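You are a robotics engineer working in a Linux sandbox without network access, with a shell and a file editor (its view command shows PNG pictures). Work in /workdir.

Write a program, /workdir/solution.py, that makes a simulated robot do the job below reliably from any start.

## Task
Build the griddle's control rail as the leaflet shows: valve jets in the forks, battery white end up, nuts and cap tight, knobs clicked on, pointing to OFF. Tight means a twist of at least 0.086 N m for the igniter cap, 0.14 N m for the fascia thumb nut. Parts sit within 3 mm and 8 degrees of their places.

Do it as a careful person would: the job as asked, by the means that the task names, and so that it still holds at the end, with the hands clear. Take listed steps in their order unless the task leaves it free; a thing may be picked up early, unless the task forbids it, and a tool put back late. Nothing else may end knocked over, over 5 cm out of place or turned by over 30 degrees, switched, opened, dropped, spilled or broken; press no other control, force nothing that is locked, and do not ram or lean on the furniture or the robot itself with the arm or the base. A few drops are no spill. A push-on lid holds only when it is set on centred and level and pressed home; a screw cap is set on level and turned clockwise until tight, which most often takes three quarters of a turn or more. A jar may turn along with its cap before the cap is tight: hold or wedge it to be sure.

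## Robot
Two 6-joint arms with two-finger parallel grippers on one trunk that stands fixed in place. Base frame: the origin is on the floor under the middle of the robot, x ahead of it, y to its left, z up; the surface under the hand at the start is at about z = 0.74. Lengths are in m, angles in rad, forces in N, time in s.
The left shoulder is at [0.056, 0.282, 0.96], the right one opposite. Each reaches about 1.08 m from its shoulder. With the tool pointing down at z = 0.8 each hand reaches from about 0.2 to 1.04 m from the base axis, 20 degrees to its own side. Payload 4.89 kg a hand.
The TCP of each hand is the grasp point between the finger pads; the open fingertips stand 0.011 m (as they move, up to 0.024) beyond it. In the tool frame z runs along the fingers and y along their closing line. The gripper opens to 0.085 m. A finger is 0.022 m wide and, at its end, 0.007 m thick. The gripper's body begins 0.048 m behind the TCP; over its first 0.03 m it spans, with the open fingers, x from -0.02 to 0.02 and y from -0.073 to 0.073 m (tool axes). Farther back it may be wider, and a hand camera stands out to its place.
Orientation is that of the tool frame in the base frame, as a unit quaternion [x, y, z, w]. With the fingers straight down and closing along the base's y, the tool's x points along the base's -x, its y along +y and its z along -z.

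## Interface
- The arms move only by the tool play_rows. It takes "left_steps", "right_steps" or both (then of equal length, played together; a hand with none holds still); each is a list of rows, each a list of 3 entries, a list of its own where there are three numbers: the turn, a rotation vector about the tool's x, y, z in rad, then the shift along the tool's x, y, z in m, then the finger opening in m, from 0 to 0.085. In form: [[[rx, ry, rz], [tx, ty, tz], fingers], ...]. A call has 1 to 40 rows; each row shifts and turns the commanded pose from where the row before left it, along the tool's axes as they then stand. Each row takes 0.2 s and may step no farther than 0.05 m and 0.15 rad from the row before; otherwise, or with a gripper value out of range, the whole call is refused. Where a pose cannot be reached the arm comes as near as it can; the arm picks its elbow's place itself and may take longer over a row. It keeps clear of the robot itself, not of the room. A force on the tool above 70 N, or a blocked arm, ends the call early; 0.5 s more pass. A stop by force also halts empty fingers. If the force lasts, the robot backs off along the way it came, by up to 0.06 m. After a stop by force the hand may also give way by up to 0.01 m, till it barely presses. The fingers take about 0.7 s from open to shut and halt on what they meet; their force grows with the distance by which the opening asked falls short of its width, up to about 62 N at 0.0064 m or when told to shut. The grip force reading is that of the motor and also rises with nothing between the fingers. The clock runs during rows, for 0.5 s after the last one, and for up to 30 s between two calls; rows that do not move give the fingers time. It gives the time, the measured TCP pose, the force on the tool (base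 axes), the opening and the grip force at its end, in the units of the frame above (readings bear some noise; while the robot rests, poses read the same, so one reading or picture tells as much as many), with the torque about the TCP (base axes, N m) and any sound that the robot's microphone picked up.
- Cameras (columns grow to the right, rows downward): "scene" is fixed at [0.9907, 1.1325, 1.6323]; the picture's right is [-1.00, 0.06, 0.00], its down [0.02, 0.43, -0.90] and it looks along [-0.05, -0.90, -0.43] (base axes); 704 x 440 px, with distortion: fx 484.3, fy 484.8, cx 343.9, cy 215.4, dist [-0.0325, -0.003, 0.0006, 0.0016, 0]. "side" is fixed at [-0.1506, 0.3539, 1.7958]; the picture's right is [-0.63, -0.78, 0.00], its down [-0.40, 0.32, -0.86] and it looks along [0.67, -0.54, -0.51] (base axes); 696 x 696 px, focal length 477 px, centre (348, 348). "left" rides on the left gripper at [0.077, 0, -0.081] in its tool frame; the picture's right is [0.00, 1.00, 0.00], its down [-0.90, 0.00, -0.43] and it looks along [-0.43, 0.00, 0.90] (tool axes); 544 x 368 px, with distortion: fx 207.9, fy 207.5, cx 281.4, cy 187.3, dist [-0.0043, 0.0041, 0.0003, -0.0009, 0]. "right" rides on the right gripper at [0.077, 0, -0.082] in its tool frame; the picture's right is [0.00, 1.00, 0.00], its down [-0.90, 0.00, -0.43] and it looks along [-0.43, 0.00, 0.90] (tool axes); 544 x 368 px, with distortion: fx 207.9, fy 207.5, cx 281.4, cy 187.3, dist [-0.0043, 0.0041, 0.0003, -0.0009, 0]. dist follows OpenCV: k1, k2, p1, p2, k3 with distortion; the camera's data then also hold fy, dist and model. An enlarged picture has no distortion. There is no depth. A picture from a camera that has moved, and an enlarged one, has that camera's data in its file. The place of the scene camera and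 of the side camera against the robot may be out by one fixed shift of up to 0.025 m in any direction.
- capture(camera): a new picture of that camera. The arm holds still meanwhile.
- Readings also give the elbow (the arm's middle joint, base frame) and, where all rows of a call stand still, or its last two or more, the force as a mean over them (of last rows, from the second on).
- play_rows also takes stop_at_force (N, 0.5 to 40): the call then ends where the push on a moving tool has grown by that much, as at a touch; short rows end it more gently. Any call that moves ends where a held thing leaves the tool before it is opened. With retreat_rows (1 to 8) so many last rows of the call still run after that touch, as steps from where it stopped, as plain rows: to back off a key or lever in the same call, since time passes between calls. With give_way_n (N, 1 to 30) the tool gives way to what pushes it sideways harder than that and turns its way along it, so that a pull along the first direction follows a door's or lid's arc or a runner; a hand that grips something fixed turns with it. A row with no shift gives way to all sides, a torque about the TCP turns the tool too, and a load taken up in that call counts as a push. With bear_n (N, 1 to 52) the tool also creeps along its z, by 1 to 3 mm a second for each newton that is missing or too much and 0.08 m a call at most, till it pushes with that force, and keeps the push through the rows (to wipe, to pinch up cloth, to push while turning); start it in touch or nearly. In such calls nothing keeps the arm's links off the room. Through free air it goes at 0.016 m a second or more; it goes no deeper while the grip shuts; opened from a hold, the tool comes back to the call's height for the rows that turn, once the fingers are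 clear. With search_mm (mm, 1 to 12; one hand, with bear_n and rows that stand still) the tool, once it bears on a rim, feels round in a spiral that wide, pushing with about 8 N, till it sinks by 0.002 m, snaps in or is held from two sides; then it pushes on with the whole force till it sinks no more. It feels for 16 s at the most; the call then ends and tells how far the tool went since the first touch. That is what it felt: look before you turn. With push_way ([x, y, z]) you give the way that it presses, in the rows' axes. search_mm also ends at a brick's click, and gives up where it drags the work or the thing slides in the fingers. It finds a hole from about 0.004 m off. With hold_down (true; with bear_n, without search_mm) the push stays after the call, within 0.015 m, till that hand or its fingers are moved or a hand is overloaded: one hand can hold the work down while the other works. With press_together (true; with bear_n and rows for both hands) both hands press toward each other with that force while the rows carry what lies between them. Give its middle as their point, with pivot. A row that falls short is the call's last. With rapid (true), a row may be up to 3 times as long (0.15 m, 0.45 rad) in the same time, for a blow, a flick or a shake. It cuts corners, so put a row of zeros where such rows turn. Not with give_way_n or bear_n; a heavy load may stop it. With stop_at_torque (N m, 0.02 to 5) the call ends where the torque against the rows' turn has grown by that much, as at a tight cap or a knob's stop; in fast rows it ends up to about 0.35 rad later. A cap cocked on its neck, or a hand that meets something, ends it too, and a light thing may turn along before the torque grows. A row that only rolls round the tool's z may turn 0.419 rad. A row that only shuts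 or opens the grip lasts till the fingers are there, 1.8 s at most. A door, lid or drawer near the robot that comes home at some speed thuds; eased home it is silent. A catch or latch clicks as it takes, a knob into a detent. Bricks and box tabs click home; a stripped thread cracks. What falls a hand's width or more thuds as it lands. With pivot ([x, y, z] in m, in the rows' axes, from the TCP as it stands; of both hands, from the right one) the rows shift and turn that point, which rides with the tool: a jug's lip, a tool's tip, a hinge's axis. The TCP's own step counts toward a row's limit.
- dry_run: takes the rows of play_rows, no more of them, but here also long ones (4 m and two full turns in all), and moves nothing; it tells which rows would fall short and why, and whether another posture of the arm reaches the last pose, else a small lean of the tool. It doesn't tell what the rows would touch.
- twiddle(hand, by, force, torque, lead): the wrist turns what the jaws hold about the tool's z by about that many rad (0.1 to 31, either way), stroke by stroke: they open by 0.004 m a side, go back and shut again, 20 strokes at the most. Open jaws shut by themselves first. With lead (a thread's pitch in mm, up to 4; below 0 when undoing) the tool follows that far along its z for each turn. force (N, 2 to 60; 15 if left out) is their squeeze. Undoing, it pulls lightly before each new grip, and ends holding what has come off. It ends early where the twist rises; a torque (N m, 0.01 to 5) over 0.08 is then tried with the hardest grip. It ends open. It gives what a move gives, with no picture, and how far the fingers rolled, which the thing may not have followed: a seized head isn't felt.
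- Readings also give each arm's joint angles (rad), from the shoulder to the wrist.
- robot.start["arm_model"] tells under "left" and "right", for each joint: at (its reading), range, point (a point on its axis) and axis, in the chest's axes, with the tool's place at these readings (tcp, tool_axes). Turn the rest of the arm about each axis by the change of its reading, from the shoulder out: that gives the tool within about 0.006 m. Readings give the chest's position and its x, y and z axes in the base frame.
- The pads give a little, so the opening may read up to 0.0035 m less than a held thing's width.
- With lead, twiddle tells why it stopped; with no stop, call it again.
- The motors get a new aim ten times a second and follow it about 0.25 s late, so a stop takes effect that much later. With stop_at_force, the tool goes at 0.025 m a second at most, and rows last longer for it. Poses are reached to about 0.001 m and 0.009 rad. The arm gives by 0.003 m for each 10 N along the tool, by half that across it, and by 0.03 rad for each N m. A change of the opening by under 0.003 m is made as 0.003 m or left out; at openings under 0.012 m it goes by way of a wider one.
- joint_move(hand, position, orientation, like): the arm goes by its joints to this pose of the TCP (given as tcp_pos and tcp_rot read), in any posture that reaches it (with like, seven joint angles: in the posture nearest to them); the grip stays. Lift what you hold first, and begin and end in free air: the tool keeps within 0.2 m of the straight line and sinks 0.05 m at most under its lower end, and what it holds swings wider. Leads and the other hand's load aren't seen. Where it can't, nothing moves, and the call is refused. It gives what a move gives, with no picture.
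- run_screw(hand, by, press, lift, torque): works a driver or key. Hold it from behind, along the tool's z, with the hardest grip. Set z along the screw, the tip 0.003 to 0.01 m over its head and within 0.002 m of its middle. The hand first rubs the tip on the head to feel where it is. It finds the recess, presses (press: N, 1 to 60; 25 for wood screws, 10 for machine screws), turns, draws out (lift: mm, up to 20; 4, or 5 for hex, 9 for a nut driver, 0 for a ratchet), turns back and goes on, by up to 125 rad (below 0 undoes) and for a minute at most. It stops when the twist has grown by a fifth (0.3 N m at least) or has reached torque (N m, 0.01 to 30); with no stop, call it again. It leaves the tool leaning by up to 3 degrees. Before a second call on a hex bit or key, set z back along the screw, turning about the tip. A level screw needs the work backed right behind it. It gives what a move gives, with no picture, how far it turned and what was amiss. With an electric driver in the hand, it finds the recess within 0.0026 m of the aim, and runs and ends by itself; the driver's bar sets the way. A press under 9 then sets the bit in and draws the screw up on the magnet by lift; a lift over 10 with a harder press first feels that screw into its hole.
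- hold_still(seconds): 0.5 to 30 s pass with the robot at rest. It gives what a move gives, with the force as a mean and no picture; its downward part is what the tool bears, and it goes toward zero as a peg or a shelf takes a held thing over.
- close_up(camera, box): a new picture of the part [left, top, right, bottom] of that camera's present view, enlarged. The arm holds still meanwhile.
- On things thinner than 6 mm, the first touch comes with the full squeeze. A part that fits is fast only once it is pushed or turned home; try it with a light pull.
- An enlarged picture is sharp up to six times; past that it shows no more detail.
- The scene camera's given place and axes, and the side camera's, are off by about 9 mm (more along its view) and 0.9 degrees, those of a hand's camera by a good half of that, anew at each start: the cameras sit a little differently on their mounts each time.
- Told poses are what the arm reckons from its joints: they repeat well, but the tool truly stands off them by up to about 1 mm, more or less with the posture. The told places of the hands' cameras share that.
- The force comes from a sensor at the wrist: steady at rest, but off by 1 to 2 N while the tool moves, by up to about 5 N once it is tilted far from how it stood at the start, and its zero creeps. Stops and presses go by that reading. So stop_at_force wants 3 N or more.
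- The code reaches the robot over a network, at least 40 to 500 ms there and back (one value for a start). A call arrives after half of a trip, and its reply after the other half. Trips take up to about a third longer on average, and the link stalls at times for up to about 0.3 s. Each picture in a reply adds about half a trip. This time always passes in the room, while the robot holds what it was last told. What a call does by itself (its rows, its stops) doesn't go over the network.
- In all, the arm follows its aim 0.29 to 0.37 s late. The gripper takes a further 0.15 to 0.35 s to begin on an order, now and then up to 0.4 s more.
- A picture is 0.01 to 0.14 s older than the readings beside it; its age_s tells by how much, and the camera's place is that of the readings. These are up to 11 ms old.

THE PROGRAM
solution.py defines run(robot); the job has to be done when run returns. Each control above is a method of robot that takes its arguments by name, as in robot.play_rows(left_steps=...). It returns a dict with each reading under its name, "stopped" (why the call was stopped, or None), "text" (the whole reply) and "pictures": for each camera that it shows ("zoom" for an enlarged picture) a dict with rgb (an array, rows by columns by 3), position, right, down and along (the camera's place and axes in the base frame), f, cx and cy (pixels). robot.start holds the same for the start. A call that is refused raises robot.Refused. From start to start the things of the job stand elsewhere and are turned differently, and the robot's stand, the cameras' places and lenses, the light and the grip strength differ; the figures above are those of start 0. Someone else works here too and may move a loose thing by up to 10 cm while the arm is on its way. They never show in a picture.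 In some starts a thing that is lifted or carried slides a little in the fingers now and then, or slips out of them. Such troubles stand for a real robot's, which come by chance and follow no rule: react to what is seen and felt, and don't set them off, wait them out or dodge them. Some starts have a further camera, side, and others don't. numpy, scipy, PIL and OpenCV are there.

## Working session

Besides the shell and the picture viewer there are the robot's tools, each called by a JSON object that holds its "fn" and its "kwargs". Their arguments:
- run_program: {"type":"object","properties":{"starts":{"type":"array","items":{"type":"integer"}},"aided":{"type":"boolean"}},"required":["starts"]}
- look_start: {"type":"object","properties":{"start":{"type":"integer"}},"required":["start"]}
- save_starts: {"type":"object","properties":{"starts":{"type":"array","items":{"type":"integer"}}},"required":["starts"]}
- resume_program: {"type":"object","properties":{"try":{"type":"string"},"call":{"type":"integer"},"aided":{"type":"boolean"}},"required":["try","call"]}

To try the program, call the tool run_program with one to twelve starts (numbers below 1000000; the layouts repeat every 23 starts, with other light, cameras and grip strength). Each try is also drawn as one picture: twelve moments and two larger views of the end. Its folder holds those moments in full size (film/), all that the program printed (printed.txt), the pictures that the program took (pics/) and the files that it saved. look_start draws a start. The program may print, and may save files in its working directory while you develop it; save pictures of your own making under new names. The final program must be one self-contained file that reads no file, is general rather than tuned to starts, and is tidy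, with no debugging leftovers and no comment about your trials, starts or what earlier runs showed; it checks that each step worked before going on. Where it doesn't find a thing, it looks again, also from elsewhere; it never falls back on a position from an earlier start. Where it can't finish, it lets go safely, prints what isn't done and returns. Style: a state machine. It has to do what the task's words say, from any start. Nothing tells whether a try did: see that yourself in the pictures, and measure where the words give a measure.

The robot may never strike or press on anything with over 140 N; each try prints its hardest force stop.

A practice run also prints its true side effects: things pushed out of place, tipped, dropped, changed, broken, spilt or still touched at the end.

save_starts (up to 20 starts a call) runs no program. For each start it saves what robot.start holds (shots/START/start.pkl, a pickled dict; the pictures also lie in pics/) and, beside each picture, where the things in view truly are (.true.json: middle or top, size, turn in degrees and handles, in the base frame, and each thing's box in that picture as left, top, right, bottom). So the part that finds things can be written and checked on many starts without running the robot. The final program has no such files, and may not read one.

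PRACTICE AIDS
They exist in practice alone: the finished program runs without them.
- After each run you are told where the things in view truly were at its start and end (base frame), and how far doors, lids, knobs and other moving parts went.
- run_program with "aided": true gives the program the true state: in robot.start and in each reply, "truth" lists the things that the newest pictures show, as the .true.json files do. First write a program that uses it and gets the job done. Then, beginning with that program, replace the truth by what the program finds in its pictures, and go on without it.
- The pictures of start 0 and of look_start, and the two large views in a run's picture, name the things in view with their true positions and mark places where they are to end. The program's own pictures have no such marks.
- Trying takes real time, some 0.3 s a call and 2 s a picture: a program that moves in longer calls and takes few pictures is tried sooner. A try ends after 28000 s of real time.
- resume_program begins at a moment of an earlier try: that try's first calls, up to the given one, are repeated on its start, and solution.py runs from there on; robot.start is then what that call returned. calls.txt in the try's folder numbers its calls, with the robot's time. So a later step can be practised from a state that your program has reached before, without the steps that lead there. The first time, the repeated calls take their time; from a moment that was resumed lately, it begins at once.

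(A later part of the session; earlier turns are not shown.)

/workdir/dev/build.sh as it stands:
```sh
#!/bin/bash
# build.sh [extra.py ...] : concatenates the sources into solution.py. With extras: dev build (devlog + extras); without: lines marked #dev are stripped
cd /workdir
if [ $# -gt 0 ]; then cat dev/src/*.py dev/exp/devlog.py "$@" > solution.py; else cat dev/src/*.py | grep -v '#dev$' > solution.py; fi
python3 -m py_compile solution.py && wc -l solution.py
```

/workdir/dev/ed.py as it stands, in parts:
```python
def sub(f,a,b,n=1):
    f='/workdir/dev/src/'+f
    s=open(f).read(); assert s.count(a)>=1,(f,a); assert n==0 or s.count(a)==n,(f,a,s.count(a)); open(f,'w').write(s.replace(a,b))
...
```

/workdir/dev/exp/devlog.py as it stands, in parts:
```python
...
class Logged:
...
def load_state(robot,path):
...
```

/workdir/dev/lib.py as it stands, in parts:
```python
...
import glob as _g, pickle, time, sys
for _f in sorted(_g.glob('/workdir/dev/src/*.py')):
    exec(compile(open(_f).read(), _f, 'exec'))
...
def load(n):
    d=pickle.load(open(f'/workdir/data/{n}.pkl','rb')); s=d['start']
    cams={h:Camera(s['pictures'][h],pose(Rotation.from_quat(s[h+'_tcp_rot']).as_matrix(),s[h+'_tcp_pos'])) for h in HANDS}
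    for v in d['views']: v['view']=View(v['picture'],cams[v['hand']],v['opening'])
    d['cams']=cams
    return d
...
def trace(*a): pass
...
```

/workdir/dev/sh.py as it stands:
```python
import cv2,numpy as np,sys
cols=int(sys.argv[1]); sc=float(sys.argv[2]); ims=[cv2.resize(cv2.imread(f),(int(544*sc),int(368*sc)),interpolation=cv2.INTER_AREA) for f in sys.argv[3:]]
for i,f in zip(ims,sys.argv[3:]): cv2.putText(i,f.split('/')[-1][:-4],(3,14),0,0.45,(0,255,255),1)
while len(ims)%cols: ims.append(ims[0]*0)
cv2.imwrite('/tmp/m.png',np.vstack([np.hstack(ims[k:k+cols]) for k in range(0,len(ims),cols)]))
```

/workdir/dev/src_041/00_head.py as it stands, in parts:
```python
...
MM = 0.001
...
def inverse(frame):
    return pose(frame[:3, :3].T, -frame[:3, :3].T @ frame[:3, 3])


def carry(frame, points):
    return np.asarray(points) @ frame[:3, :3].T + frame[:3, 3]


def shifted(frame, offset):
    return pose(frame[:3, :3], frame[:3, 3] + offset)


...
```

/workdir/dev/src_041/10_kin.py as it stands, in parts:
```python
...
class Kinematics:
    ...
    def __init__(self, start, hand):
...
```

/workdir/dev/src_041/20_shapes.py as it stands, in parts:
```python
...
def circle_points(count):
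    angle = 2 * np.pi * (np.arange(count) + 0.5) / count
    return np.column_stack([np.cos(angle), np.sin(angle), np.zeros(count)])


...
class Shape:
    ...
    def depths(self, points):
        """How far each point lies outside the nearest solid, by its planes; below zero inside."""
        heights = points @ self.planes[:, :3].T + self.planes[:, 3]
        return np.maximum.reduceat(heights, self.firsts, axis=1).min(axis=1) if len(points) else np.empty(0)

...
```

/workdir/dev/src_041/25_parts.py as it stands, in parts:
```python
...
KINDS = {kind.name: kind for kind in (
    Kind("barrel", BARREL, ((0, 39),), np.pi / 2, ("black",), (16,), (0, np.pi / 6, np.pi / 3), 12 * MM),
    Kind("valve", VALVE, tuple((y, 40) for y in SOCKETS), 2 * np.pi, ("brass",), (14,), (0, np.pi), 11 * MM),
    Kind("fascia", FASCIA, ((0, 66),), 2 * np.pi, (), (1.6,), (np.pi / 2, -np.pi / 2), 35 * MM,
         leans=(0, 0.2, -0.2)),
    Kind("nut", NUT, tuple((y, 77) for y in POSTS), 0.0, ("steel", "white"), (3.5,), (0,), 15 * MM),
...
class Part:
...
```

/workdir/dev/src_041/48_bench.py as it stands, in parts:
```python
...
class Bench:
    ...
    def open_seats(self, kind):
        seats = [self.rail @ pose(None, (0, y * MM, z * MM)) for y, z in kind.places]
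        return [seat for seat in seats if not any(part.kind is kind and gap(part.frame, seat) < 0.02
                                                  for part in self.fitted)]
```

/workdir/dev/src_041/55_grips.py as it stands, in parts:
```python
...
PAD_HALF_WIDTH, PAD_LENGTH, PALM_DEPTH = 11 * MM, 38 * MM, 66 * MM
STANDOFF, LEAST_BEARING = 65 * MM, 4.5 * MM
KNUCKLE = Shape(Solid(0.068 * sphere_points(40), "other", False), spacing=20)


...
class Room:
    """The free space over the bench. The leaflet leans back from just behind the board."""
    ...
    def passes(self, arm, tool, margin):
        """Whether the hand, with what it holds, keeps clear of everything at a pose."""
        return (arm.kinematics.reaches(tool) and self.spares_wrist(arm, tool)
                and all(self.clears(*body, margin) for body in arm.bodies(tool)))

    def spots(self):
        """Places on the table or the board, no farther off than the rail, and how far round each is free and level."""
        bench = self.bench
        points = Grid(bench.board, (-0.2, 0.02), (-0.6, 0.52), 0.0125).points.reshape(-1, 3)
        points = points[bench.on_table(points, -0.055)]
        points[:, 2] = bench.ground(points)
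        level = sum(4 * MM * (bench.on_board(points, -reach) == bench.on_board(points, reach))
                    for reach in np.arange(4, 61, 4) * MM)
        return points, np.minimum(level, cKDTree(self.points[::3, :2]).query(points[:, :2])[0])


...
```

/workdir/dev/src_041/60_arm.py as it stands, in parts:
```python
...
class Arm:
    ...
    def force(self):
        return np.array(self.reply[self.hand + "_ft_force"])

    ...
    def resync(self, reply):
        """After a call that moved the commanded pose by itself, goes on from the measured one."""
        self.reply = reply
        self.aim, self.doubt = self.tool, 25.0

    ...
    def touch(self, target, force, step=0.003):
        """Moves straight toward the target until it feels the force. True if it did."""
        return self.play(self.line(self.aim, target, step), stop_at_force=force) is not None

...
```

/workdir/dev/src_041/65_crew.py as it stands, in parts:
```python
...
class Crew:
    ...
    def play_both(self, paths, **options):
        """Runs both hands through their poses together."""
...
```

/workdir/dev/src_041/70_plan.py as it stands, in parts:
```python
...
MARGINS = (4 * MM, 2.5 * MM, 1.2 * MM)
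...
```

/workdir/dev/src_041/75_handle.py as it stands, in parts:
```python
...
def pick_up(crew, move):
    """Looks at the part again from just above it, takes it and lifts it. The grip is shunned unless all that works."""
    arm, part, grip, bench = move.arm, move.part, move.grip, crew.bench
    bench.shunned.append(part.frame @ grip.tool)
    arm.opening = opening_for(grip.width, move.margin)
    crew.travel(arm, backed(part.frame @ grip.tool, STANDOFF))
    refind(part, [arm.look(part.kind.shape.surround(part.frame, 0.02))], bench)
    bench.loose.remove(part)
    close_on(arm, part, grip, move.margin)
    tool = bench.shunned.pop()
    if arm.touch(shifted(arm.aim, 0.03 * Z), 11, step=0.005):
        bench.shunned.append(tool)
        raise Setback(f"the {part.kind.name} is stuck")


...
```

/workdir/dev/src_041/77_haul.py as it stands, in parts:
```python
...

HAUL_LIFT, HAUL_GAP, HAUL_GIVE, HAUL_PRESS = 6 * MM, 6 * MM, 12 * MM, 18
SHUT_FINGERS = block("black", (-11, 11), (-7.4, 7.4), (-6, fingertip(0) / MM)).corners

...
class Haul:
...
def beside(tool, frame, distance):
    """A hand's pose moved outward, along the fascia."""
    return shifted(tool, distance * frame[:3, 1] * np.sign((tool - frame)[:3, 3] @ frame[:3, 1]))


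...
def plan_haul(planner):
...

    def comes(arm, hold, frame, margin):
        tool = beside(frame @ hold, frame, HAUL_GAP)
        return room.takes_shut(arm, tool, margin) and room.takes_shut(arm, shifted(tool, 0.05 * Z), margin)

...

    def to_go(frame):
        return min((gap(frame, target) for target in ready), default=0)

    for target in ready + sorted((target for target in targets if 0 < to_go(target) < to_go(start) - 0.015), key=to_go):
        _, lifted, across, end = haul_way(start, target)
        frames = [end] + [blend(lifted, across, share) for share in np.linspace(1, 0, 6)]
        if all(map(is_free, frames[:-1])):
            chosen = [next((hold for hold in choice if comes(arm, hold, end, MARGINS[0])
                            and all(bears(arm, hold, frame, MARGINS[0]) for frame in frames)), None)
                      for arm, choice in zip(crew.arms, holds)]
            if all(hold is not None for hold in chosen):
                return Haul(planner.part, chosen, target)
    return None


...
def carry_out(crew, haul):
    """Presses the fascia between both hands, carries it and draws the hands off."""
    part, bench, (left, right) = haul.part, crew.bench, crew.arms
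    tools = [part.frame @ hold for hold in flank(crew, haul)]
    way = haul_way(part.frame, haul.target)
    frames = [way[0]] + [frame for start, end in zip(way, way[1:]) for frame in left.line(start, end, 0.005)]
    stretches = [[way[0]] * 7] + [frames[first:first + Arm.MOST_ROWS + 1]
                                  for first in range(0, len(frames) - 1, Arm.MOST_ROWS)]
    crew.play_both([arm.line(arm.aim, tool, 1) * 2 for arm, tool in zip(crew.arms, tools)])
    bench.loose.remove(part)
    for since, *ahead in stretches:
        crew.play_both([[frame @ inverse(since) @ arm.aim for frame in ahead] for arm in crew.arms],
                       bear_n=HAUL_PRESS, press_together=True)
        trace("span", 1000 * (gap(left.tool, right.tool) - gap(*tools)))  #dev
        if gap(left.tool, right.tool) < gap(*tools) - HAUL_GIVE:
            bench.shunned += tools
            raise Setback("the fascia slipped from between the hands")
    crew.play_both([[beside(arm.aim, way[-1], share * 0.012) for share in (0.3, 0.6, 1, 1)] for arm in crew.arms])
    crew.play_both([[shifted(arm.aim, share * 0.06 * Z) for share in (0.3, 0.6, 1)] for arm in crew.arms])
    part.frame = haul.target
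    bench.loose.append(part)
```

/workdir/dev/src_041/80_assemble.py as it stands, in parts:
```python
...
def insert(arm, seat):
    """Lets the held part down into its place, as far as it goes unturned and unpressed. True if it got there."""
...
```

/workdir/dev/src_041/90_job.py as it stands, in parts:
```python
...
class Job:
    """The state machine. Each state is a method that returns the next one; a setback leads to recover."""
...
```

```bash
cd /workdir/dev; cat > /tmp/e.py <<'EOF'
import sys; sys.path.insert(0,'/workdir/dev')
from ed import *
sub('77_haul.py','''HAUL_LIFT, HAUL_GAP, HAUL_GIVE, HAUL_PRESS = 6 * MM, 6 * MM, 12 * MM, 18
''','''HAUL_LIFT, HAUL_GAP, HAUL_PRESS = 6 * MM, 6 * MM, 18
HAUL_GIVE = 12 * MM  # how far an arm and its fingers yield under that press
''')
sub('77_haul.py','''    def comes(arm, hold, frame, margin):
        tool = beside(frame @ hold, frame, HAUL_GAP)
''','''    def comes(arm, hold, frame, margin, distance=HAUL_GAP):
        tool = beside(frame @ hold, frame, distance)
''')
sub('77_haul.py','''            chosen = [next((hold for hold in choice if comes(arm, hold, end, MARGINS[0])
''','''            chosen = [next((hold for hold in choice if comes(arm, hold, end, MARGINS[0], 2 * HAUL_GAP)
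''')
sub('77_haul.py','''    crew.play_both([[beside(arm.aim, way[-1], share * 0.012) for share in (0.3, 0.6, 1, 1)] for arm in crew.arms])
''','''    for distance in (HAUL_GIVE, HAUL_GAP):
        crew.play_both([[beside(arm.aim, way[-1], share * distance) for share in (0.5, 1, 1)] for arm in crew.arms])
        trace("drawn off", [(arm.tool[:3, 3].round(4), arm.force.round(1)) for arm in crew.arms])  #dev
''')
sub('55_grips.py','''    def spots(self):
''','''    def overhangs(self, shape, frame):
        """Whether a part that is lifted straight up from a pose would catch on something."""
        corners, back = carry(frame, shape.corners), inverse(frame)
        over = self.points[np.all((self.points > corners.min(axis=0)) & (self.points < corners.max(axis=0) + Z), axis=1)]
        over = over[shape.depths(carry(back, over)) > 0]
        return any(shape.depths(carry(back, over - height * Z)).min(initial=0) < -MM for height in LIFTS)

    def way_out(self, arm):
        """The shortest level shift after which the hand can lift what it has just taken, or None."""
        shifts = (distance * way for distance in np.arange(5, 61, 5) * MM for way in circle_points(16))
        return next((shift for shift in shifts
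                     if all(self.passes(arm, shifted(arm.aim, shift + height * Z), 2 * MM) for height in LIFTS[1::2])), None)

    def spots(self):
''')
sub('55_grips.py','''STANDOFF, LEAST_BEARING = 65 * MM, 4.5 * MM
''','''STANDOFF, LEAST_BEARING = 65 * MM, 4.5 * MM
LIFTS = np.arange(2, 81, 2) * MM
''')
sub('75_handle.py','''    tool = bench.shunned.pop()
    if arm.touch(shifted(arm.aim, 0.03 * Z), 11, step=0.005):
''','''    tool, room = bench.shunned.pop(), Room(bench)
    trace("overhung", room.overhangs(*part.body))  #dev
    if room.overhangs(*part.body) and (shift := room.way_out(arm)) is not None:
        trace("way out", shift)  #dev
        part.frame = shifted(part.frame, shift)
        arm.touch(shifted(arm.aim, shift + 2 * MM * Z), 8)
    if arm.touch(shifted(arm.aim, 0.03 * Z), 11, step=0.005):
''')
EOF
python3 /tmp/e.py; ./build.sh dev/exp/none.py; cat lib.py | head -30; python3 - <<'EOF'
import pickle
s=pickle.load(open('/workdir/shots/202/start.pkl','rb')); print(s.keys())
EOF
```

```text
2978 solution.py
"""dev helpers: loads the sources into this namespace"""
import glob as _g, pickle, time, sys
for _f in sorted(_g.glob('/workdir/dev/src/*.py')):
    exec(compile(open(_f).read(), _f, 'exec'))
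np.set_printoptions(precision=4, suppress=True, linewidth=160)
def load(n):
    d=pickle.load(open(f'/workdir/data/{n}.pkl','rb')); s=d['start']
    cams={h:Camera(s['pictures'][h],pose(Rotation.from_quat(s[h+'_tcp_rot']).as_matrix(),s[h+'_tcp_pos'])) for h in HANDS}
    for v in d['views']: v['view']=View(v['picture'],cams[v['hand']],v['opening'])
    d['cams']=cams
    return d
def tile(ims,cols,out='/tmp/m.png',scale=1.0,labels=None):
    ims=[cv2.resize(np.ascontiguousarray(i),None,fx=scale,fy=scale,interpolation=cv2.INTER_AREA if scale<1 else cv2.INTER_CUBIC) for i in ims]
    H=max(i.shape[0] for i in ims);W=max(i.shape[1] for i in ims)
    o=np.zeros(((len(ims)+cols-1)//cols*H,cols*W,3),np.uint8)
    for k,i in enumerate(ims):
        if labels: cv2.putText(i,str(labels[k]),(3,14),0,0.45,(255,255,0),1)
        o[k//cols*H:k//cols*H+i.shape[0],k%cols*W:k%cols*W+i.shape[1]]=i
    cv2.imwrite(out,o[:,:,::-1])
def overlay(view,items,zoom=1,others=()):
    im=cv2.resize(view.rgb,None,fx=zoom,fy=zoom,interpolation=cv2.INTER_CUBIC) if zoom!=1 else view.rgb.copy()
    for shape,frame in items:
        e=Edges.of(shape,frame,view,others).seek(0.7*MM)
        for p,s in zip((e.pixels+0.5)*zoom-0.5,e.support()):
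            cv2.circle(im,tuple(np.round(p*16).astype(int)),16,(0,255,0) if s>0.5 else (255,0,255),-1,cv2.LINE_AA,4)
    return im
def load_cal(n):
    d=load(n); q,cal=pickle.load(open('/workdir/data/cal.pk','rb'))
    for h in HANDS: d['cams'][h].correction=cal[n,h]
    return d
dict_keys(['stopped', 'text', 'time', 'left_tcp_pos', 'left_tcp_rot', 'left_ft_force', 'left_moment', 'left_opening', 'left_finger_force', 'left_joint angles', 'left_elbow', 'right_tcp_pos', 'right_tcp_rot', 'right_ft_force', 'right_moment', 'right_opening', 'right_finger_force', 'right_joint angles', 'right_elbow', 'chest position', 'chest axes', 'head pan, tilt', 'pictures', 'arm_model'])
```

```bash
cd /workdir/dev; cat > _aa.py <<'EOF'
from lib import *
import glob,os,sys
trace=lambda *a:None
old={}
for f in sorted(glob.glob('/workdir/dev/src_041/*.py')): exec(compile(open(f).read(),f,'exec'),old)
old['trace']=lambda *a:None
def crew_of(ns,run,n):
    d=pickle.load(open(f'/workdir/runs/{run}/state{n}.pk','rb')); st=pickle.load(open(f'/workdir/runs/{run}/start.pk','rb'))
    class R: start=st
    crew=ns['Crew'](R); b=crew.bench=ns['Bench'].__new__(ns['Bench']); b.board,b.rail,b.table_span=d['board'],d['rail'],d['span']; b.shunned=[]
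    K=ns['KINDS']; b.loose=[ns['Part'](K[n],f) for n,f in d['loose']]; b.fitted=[ns['Part'](K[n],f) for n,f in d['fitted']]
    return crew
runs=[p.split('/')[-2] for p in sorted(glob.glob('/workdir/runs/03[3789]*/state5.pk'))]
runs=[r for r in runs if os.path.exists(f'/workdir/runs/{r}/start.pk')]
if sys.argv[1]=='over':
    t=time.time(); n=0
    for run in runs:
        for k in (1,5,6,9):
            if not os.path.exists(f'/workdir/runs/{run}/state{k}.pk'): continue
            crew=crew_of(globals(),run,k); b=crew.bench
            for p in b.loose:
                n+=1
                if Room(b,without=[p]).overhangs(*p.body): print(run,k,p.kind.name,p.centre,np.degrees(p.tilt))
    print(n,time.time()-t)
else:
    for run in runs:
        if 'span' not in open(f'/workdir/runs/{run}/log.txt').read(): continue
        out=[]
        for ns in (old,globals()):
            crew=crew_of(ns,run,5); t=time.time()
            try:
                m=ns['plan_step'](crew,ns['KINDS']['fascia']); out.append(f"{type(m).__name__} {m.part.kind.name} {m.target[:3,3].round(3)} {time.time()-t:.0f}s")
            except Exception as e: out.append('FAIL '+str(e))
        print(run,int(run.split('start')[1])%23,*out,flush=True)
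EOF
export OMP_NUM_THREADS=1; (timeout 550 python3 _aa.py over > /tmp/o1.txt 2>&1 &) ; timeout 550 python3 _aa.py haul; cat /tmp/o1.txt
```

```text
033_start101 9 Haul fascia [ 0.943 -0.134  0.753] 2s Haul fascia [ 0.943 -0.134  0.753] 2s
033_start103 11 Haul fascia [ 0.912 -0.046  0.753] 2s Haul fascia [ 0.912 -0.046  0.753] 2s
033_start104 12 Haul fascia [0.903 0.034 0.753] 3s Haul fascia [0.903 0.034 0.753] 3s
033_start105 13 Haul fascia [0.942 0.204 0.752] 1s Haul fascia [0.942 0.204 0.752] 1s
033_start106 14 Haul fascia [0.902 0.016 0.752] 4s Haul fascia [0.902 0.016 0.752] 4s
033_start108 16 Haul fascia [ 0.922 -0.186  0.752] 5s Haul fascia [ 0.922 -0.186  0.752] 5s
033_start110 18 Haul fascia [ 0.942 -0.134  0.752] 1s Haul fascia [ 0.942 -0.134  0.752] 1s
033_start111 19 Haul fascia [ 0.941 -0.145  0.752] 3s Haul fascia [ 0.941 -0.145  0.752] 3s
033_start113 21 Haul fascia [ 0.943 -0.134  0.752] 2s Haul fascia [ 0.943 -0.134  0.752] 2s
033_start114 22 Haul fascia [0.952 0.186 0.752] 2s Haul fascia [0.952 0.186 0.752] 2s
037_start116 1 Haul fascia [0.951 0.184 0.752] 2s Haul fascia [0.951 0.184 0.752] 2s
037_start118 3 Haul fascia [ 0.903 -0.017  0.752] 4s Haul fascia [ 0.903 -0.017  0.752] 3s
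037_start119 4 Haul fascia [ 0.932 -0.095  0.753] 2s Haul fascia [ 0.932 -0.095  0.753] 2s
037_start121 6 Haul fascia [ 0.93  -0.136  0.752] 2s Haul fascia [ 0.93  -0.136  0.752] 2s
037_start130 15 Haul fascia [0.943 0.135 0.752] 1s Haul fascia [0.943 0.135 0.752] 2s
037_start134 19 Haul fascia [ 0.942 -0.145  0.752] 3s Haul fascia [ 0.942 -0.145  0.752] 3s
037_start135 20 Haul fascia [0.971 0.082 0.752] 3s Haul fascia [0.971 0.082 0.752] 3s
038_start137 22 Haul fascia [0.953 0.185 0.753] 1s Haul fascia [0.953 0.185 0.753] 1s
038_start141 3 Haul fascia [ 0.903 -0.015  0.753] 3s Haul fascia [ 0.903 -0.015  0.753] 3s
038_start150 12 Haul fascia [0.911 0.053 0.752] 3s Haul fascia [0.911 0.053 0.752] 3s
038_start152 14 Haul fascia [0.903 0.033 0.753] 3s Haul fascia [0.903 0.033 0.753] 3s
038_start160 22 Haul fascia [0.951 0.185 0.752] 2s Haul fascia [0.951 0.185 0.752] 1s
039_start162 1 Haul fascia [0.951 0.184 0.752] 1s Haul fascia [0.951 0.184 0.752] 1s
039_start164 3 Haul fascia [ 0.903 -0.017  0.753] 3s Haul fascia [ 0.903 -0.017  0.753] 4s
039_start165 4 Haul fascia [ 0.931 -0.092  0.752] 2s Haul fascia [ 0.931 -0.092  0.752] 2s
039_start167 6 Haul fascia [ 0.931 -0.136  0.753] 2s Haul fascia [ 0.931 -0.136  0.753] 2s
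039_start175 14 Haul fascia [0.903 0.013 0.753] 3s Haul fascia [0.903 0.013 0.753] 3s
039_start180 19 Haul fascia [ 0.942 -0.145  0.753] 3s Haul fascia [ 0.942 -0.145  0.753] 2s
039_start183 22 Haul fascia [0.952 0.183 0.753] 1s Haul fascia [0.952 0.183 0.753] 1s
1533 11.671294212341309
```

```bash
cd /workdir; sed -n 268,335p runs/042_start202/calls.txt | tr '\n' ';'; cat > dev/exp/plain.py <<'EOF'
def resumed(robot, path):
    robot = Logged(robot)
    crew, s = load_state(robot, path)
    job = Job.__new__(Job); real = Crew
    globals()['Crew'] = lambda r: crew
    job.__init__(robot); globals()['Crew'] = real
    return job
def run(robot):
    exec(open('/workdir/dev/exp/deck_cfg.txt').read(), globals())
    if STATE.endswith('.pkl'):
        robot = Logged(robot); robot.start = pickle.load(open(STATE, 'rb'))
        job = Job(robot); reply = robot.hold_still(seconds=0.5)
        for arm in job.crew.arms: arm.resync(reply)
        find = job.crew.find_bench
        def find_bench(views):
            find(views); b = job.crew.bench
            for name in FITTED: b.fitted += [Part(KINDS[name], seat) for seat in b.open_seats(KINDS[name])]
        job.crew.find_bench = find_bench
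    else:
        job = resumed(robot, STATE)
    look = job.look_round
    first = [FIRST]
    def look_round():
        if first[0]:
            first[0] = False
            return job.choose
        return look()
    job.look_round = look_round
    tick = job.tick_off
    def tick_off():
        r = tick()
        return r if len(job.crew.bench.fitted) < UNTIL else None
    job.tick_off = tick_off
    job.run()
EOF
echo "STATE='/workdir/runs/033_start110/state5.pk'; UNTIL=6; FIRST=True" > dev/exp/deck_cfg.txt; dev/build.sh dev/exp/plain.py
```

```text
268 588.5 s close_up;269 592.4 s play_rows;270 592.6 s close_up;271 594.0 s hold_still;272 597.3 s play_rows;273 601.6 s play_rows;274 604.9 s play_rows;275 605.0 s close_up;276 607.5 s play_rows;277 607.7 s close_up;278 611.3 s play_rows;279 615.5 s play_rows;280 615.7 s close_up;281 617.9 s play_rows;282 618.1 s close_up;283 620.5 s play_rows;284 620.7 s close_up;285 634.0 s play_rows;286 634.2 s close_up;287 635.8 s play_rows;288 639.1 s play_rows;289 640.3 s play_rows;290 642.0 s play_rows;291 644.3 s play_rows;292 646.7 s play_rows;293 646.9 s close_up;294 649.8 s play_rows;295 651.7 s play_rows;296 654.3 s play_rows;297 656.0 s play_rows;298 657.7 s play_rows;299 663.9 s play_rows;300 669.6 s play_rows;301 669.8 s close_up;302 673.4 s play_rows;303 673.6 s close_up;304 675.0 s hold_still;305 677.3 s play_rows;306 679.6 s play_rows;307 683.3 s play_rows;308 687.4 s play_rows;309 687.6 s close_up;310 690.0 s play_rows;311 690.2 s close_up;312 694.2 s play_rows;313 698.6 s play_rows;314 698.8 s close_up;315 702.1 s play_rows;316 702.3 s close_up;317 704.7 s play_rows;318 704.9 s close_up;319 714.5 s play_rows;320 718.8 s play_rows;321 719.0 s close_up;322 723.6 s play_rows;323 727.4 s play_rows;324 727.6 s close_up;325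 731.2 s play_rows;326 731.5 s close_up;327 733.0 s play_rows;328 736.6 s play_rows;329 737.9 s play_rows;330 740.0 s play_rows;331 742.3 s play_rows;332 744.7 s play_rows;333 744.9 s close_up;334 747.1 s hold_still;335 748.2 s play_rows;3011 solution.py
```

{"fn": "resume_program", "kwargs": {"try": "033_start110", "call": 235, "aided": true}}

```text
start 110: the program ran to its end; ended at 708 s after 88 calls; force stops 0; side effects: none; picture: runs/046_start110/film.png
truly, at the start (base frame, m): gas valve middle [0.824, 0.194, 0.783], turned 15.0 degrees; gas valve middle [0.925, 0.306, 0.783], turned 32.0 degrees; gas valve middle [0.722, 0.209, 0.783], turned -111.0 degrees; gas valve middle [0.965, 0.236, 0.783], turned -97.0 degrees; igniter barrel middle [0.876, 0.203, 0.778], turned 132.0 degrees; igniter battery middle [0.667, -0.044, 0.765], turned 89.0 degrees; control fascia middle [0.975, -0.115, 0.757], turned -90.0 degrees; burner knob middle [0.79, -0.548, 0.759], turned -44.0 degrees; burner knob middle [0.883, -0.529, 0.765], turned -103.0 degrees; burner knob middle [0.869, -0.375, 0.765], turned -22.0 degrees; burner knob middle [0.935, -0.416, 0.765], turned 119.0 degrees; igniter cap middle [0.742, -0.112, 0.766], turned -52.0 degrees; fascia thumb nut middle [0.682, -0.205, 0.747], turned -106.0 degrees; fascia thumb nut middle [0.705, -0.304, 0.759], turned 28.0 degrees
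truly, at the end (base frame, m): gas valve middle [0.861, -0.036, 0.823], turned -90.0 degrees; gas valve middle [0.86, -0.195, 0.823], turned -90.0 degrees; gas valve middle [0.86, -0.26, 0.823], turned -90.0 degrees; gas valve middle [0.861, 0.03, 0.823], turned -90.0 degrees; igniter barrel middle [0.846, -0.116, 0.818], turned 89.0 degrees; igniter battery middle [0.667, -0.044, 0.765], turned 89.0 degrees; control fascia middle [0.845, -0.115, 0.824], turned -90.0 degrees; burner knob middle [0.791, -0.549, 0.759], turned -44.0 degrees; burner knob middle [0.884, -0.529, 0.765], turned -103.0 degrees; burner knob middle [0.869, -0.375, 0.765], turned -22.0 degrees; burner knob middle [0.976, -0.449, 0.765], turned 126.0 degrees; igniter cap middle [0.742, -0.112, 0.766], turned -52.0 degrees; fascia thumb nut middle [0.682, -0.205, 0.747], turned -106.0 degrees; fascia thumb nut middle [0.705, -0.304, 0.759], turned 28.0 degrees; gas rail middle [0.845, -0.102, 0.798], turned -90.0 degrees; griddle board middle [0.86, -0.115, 0.753], turned -90.0 degrees
pick: the fascia is not where it was
```

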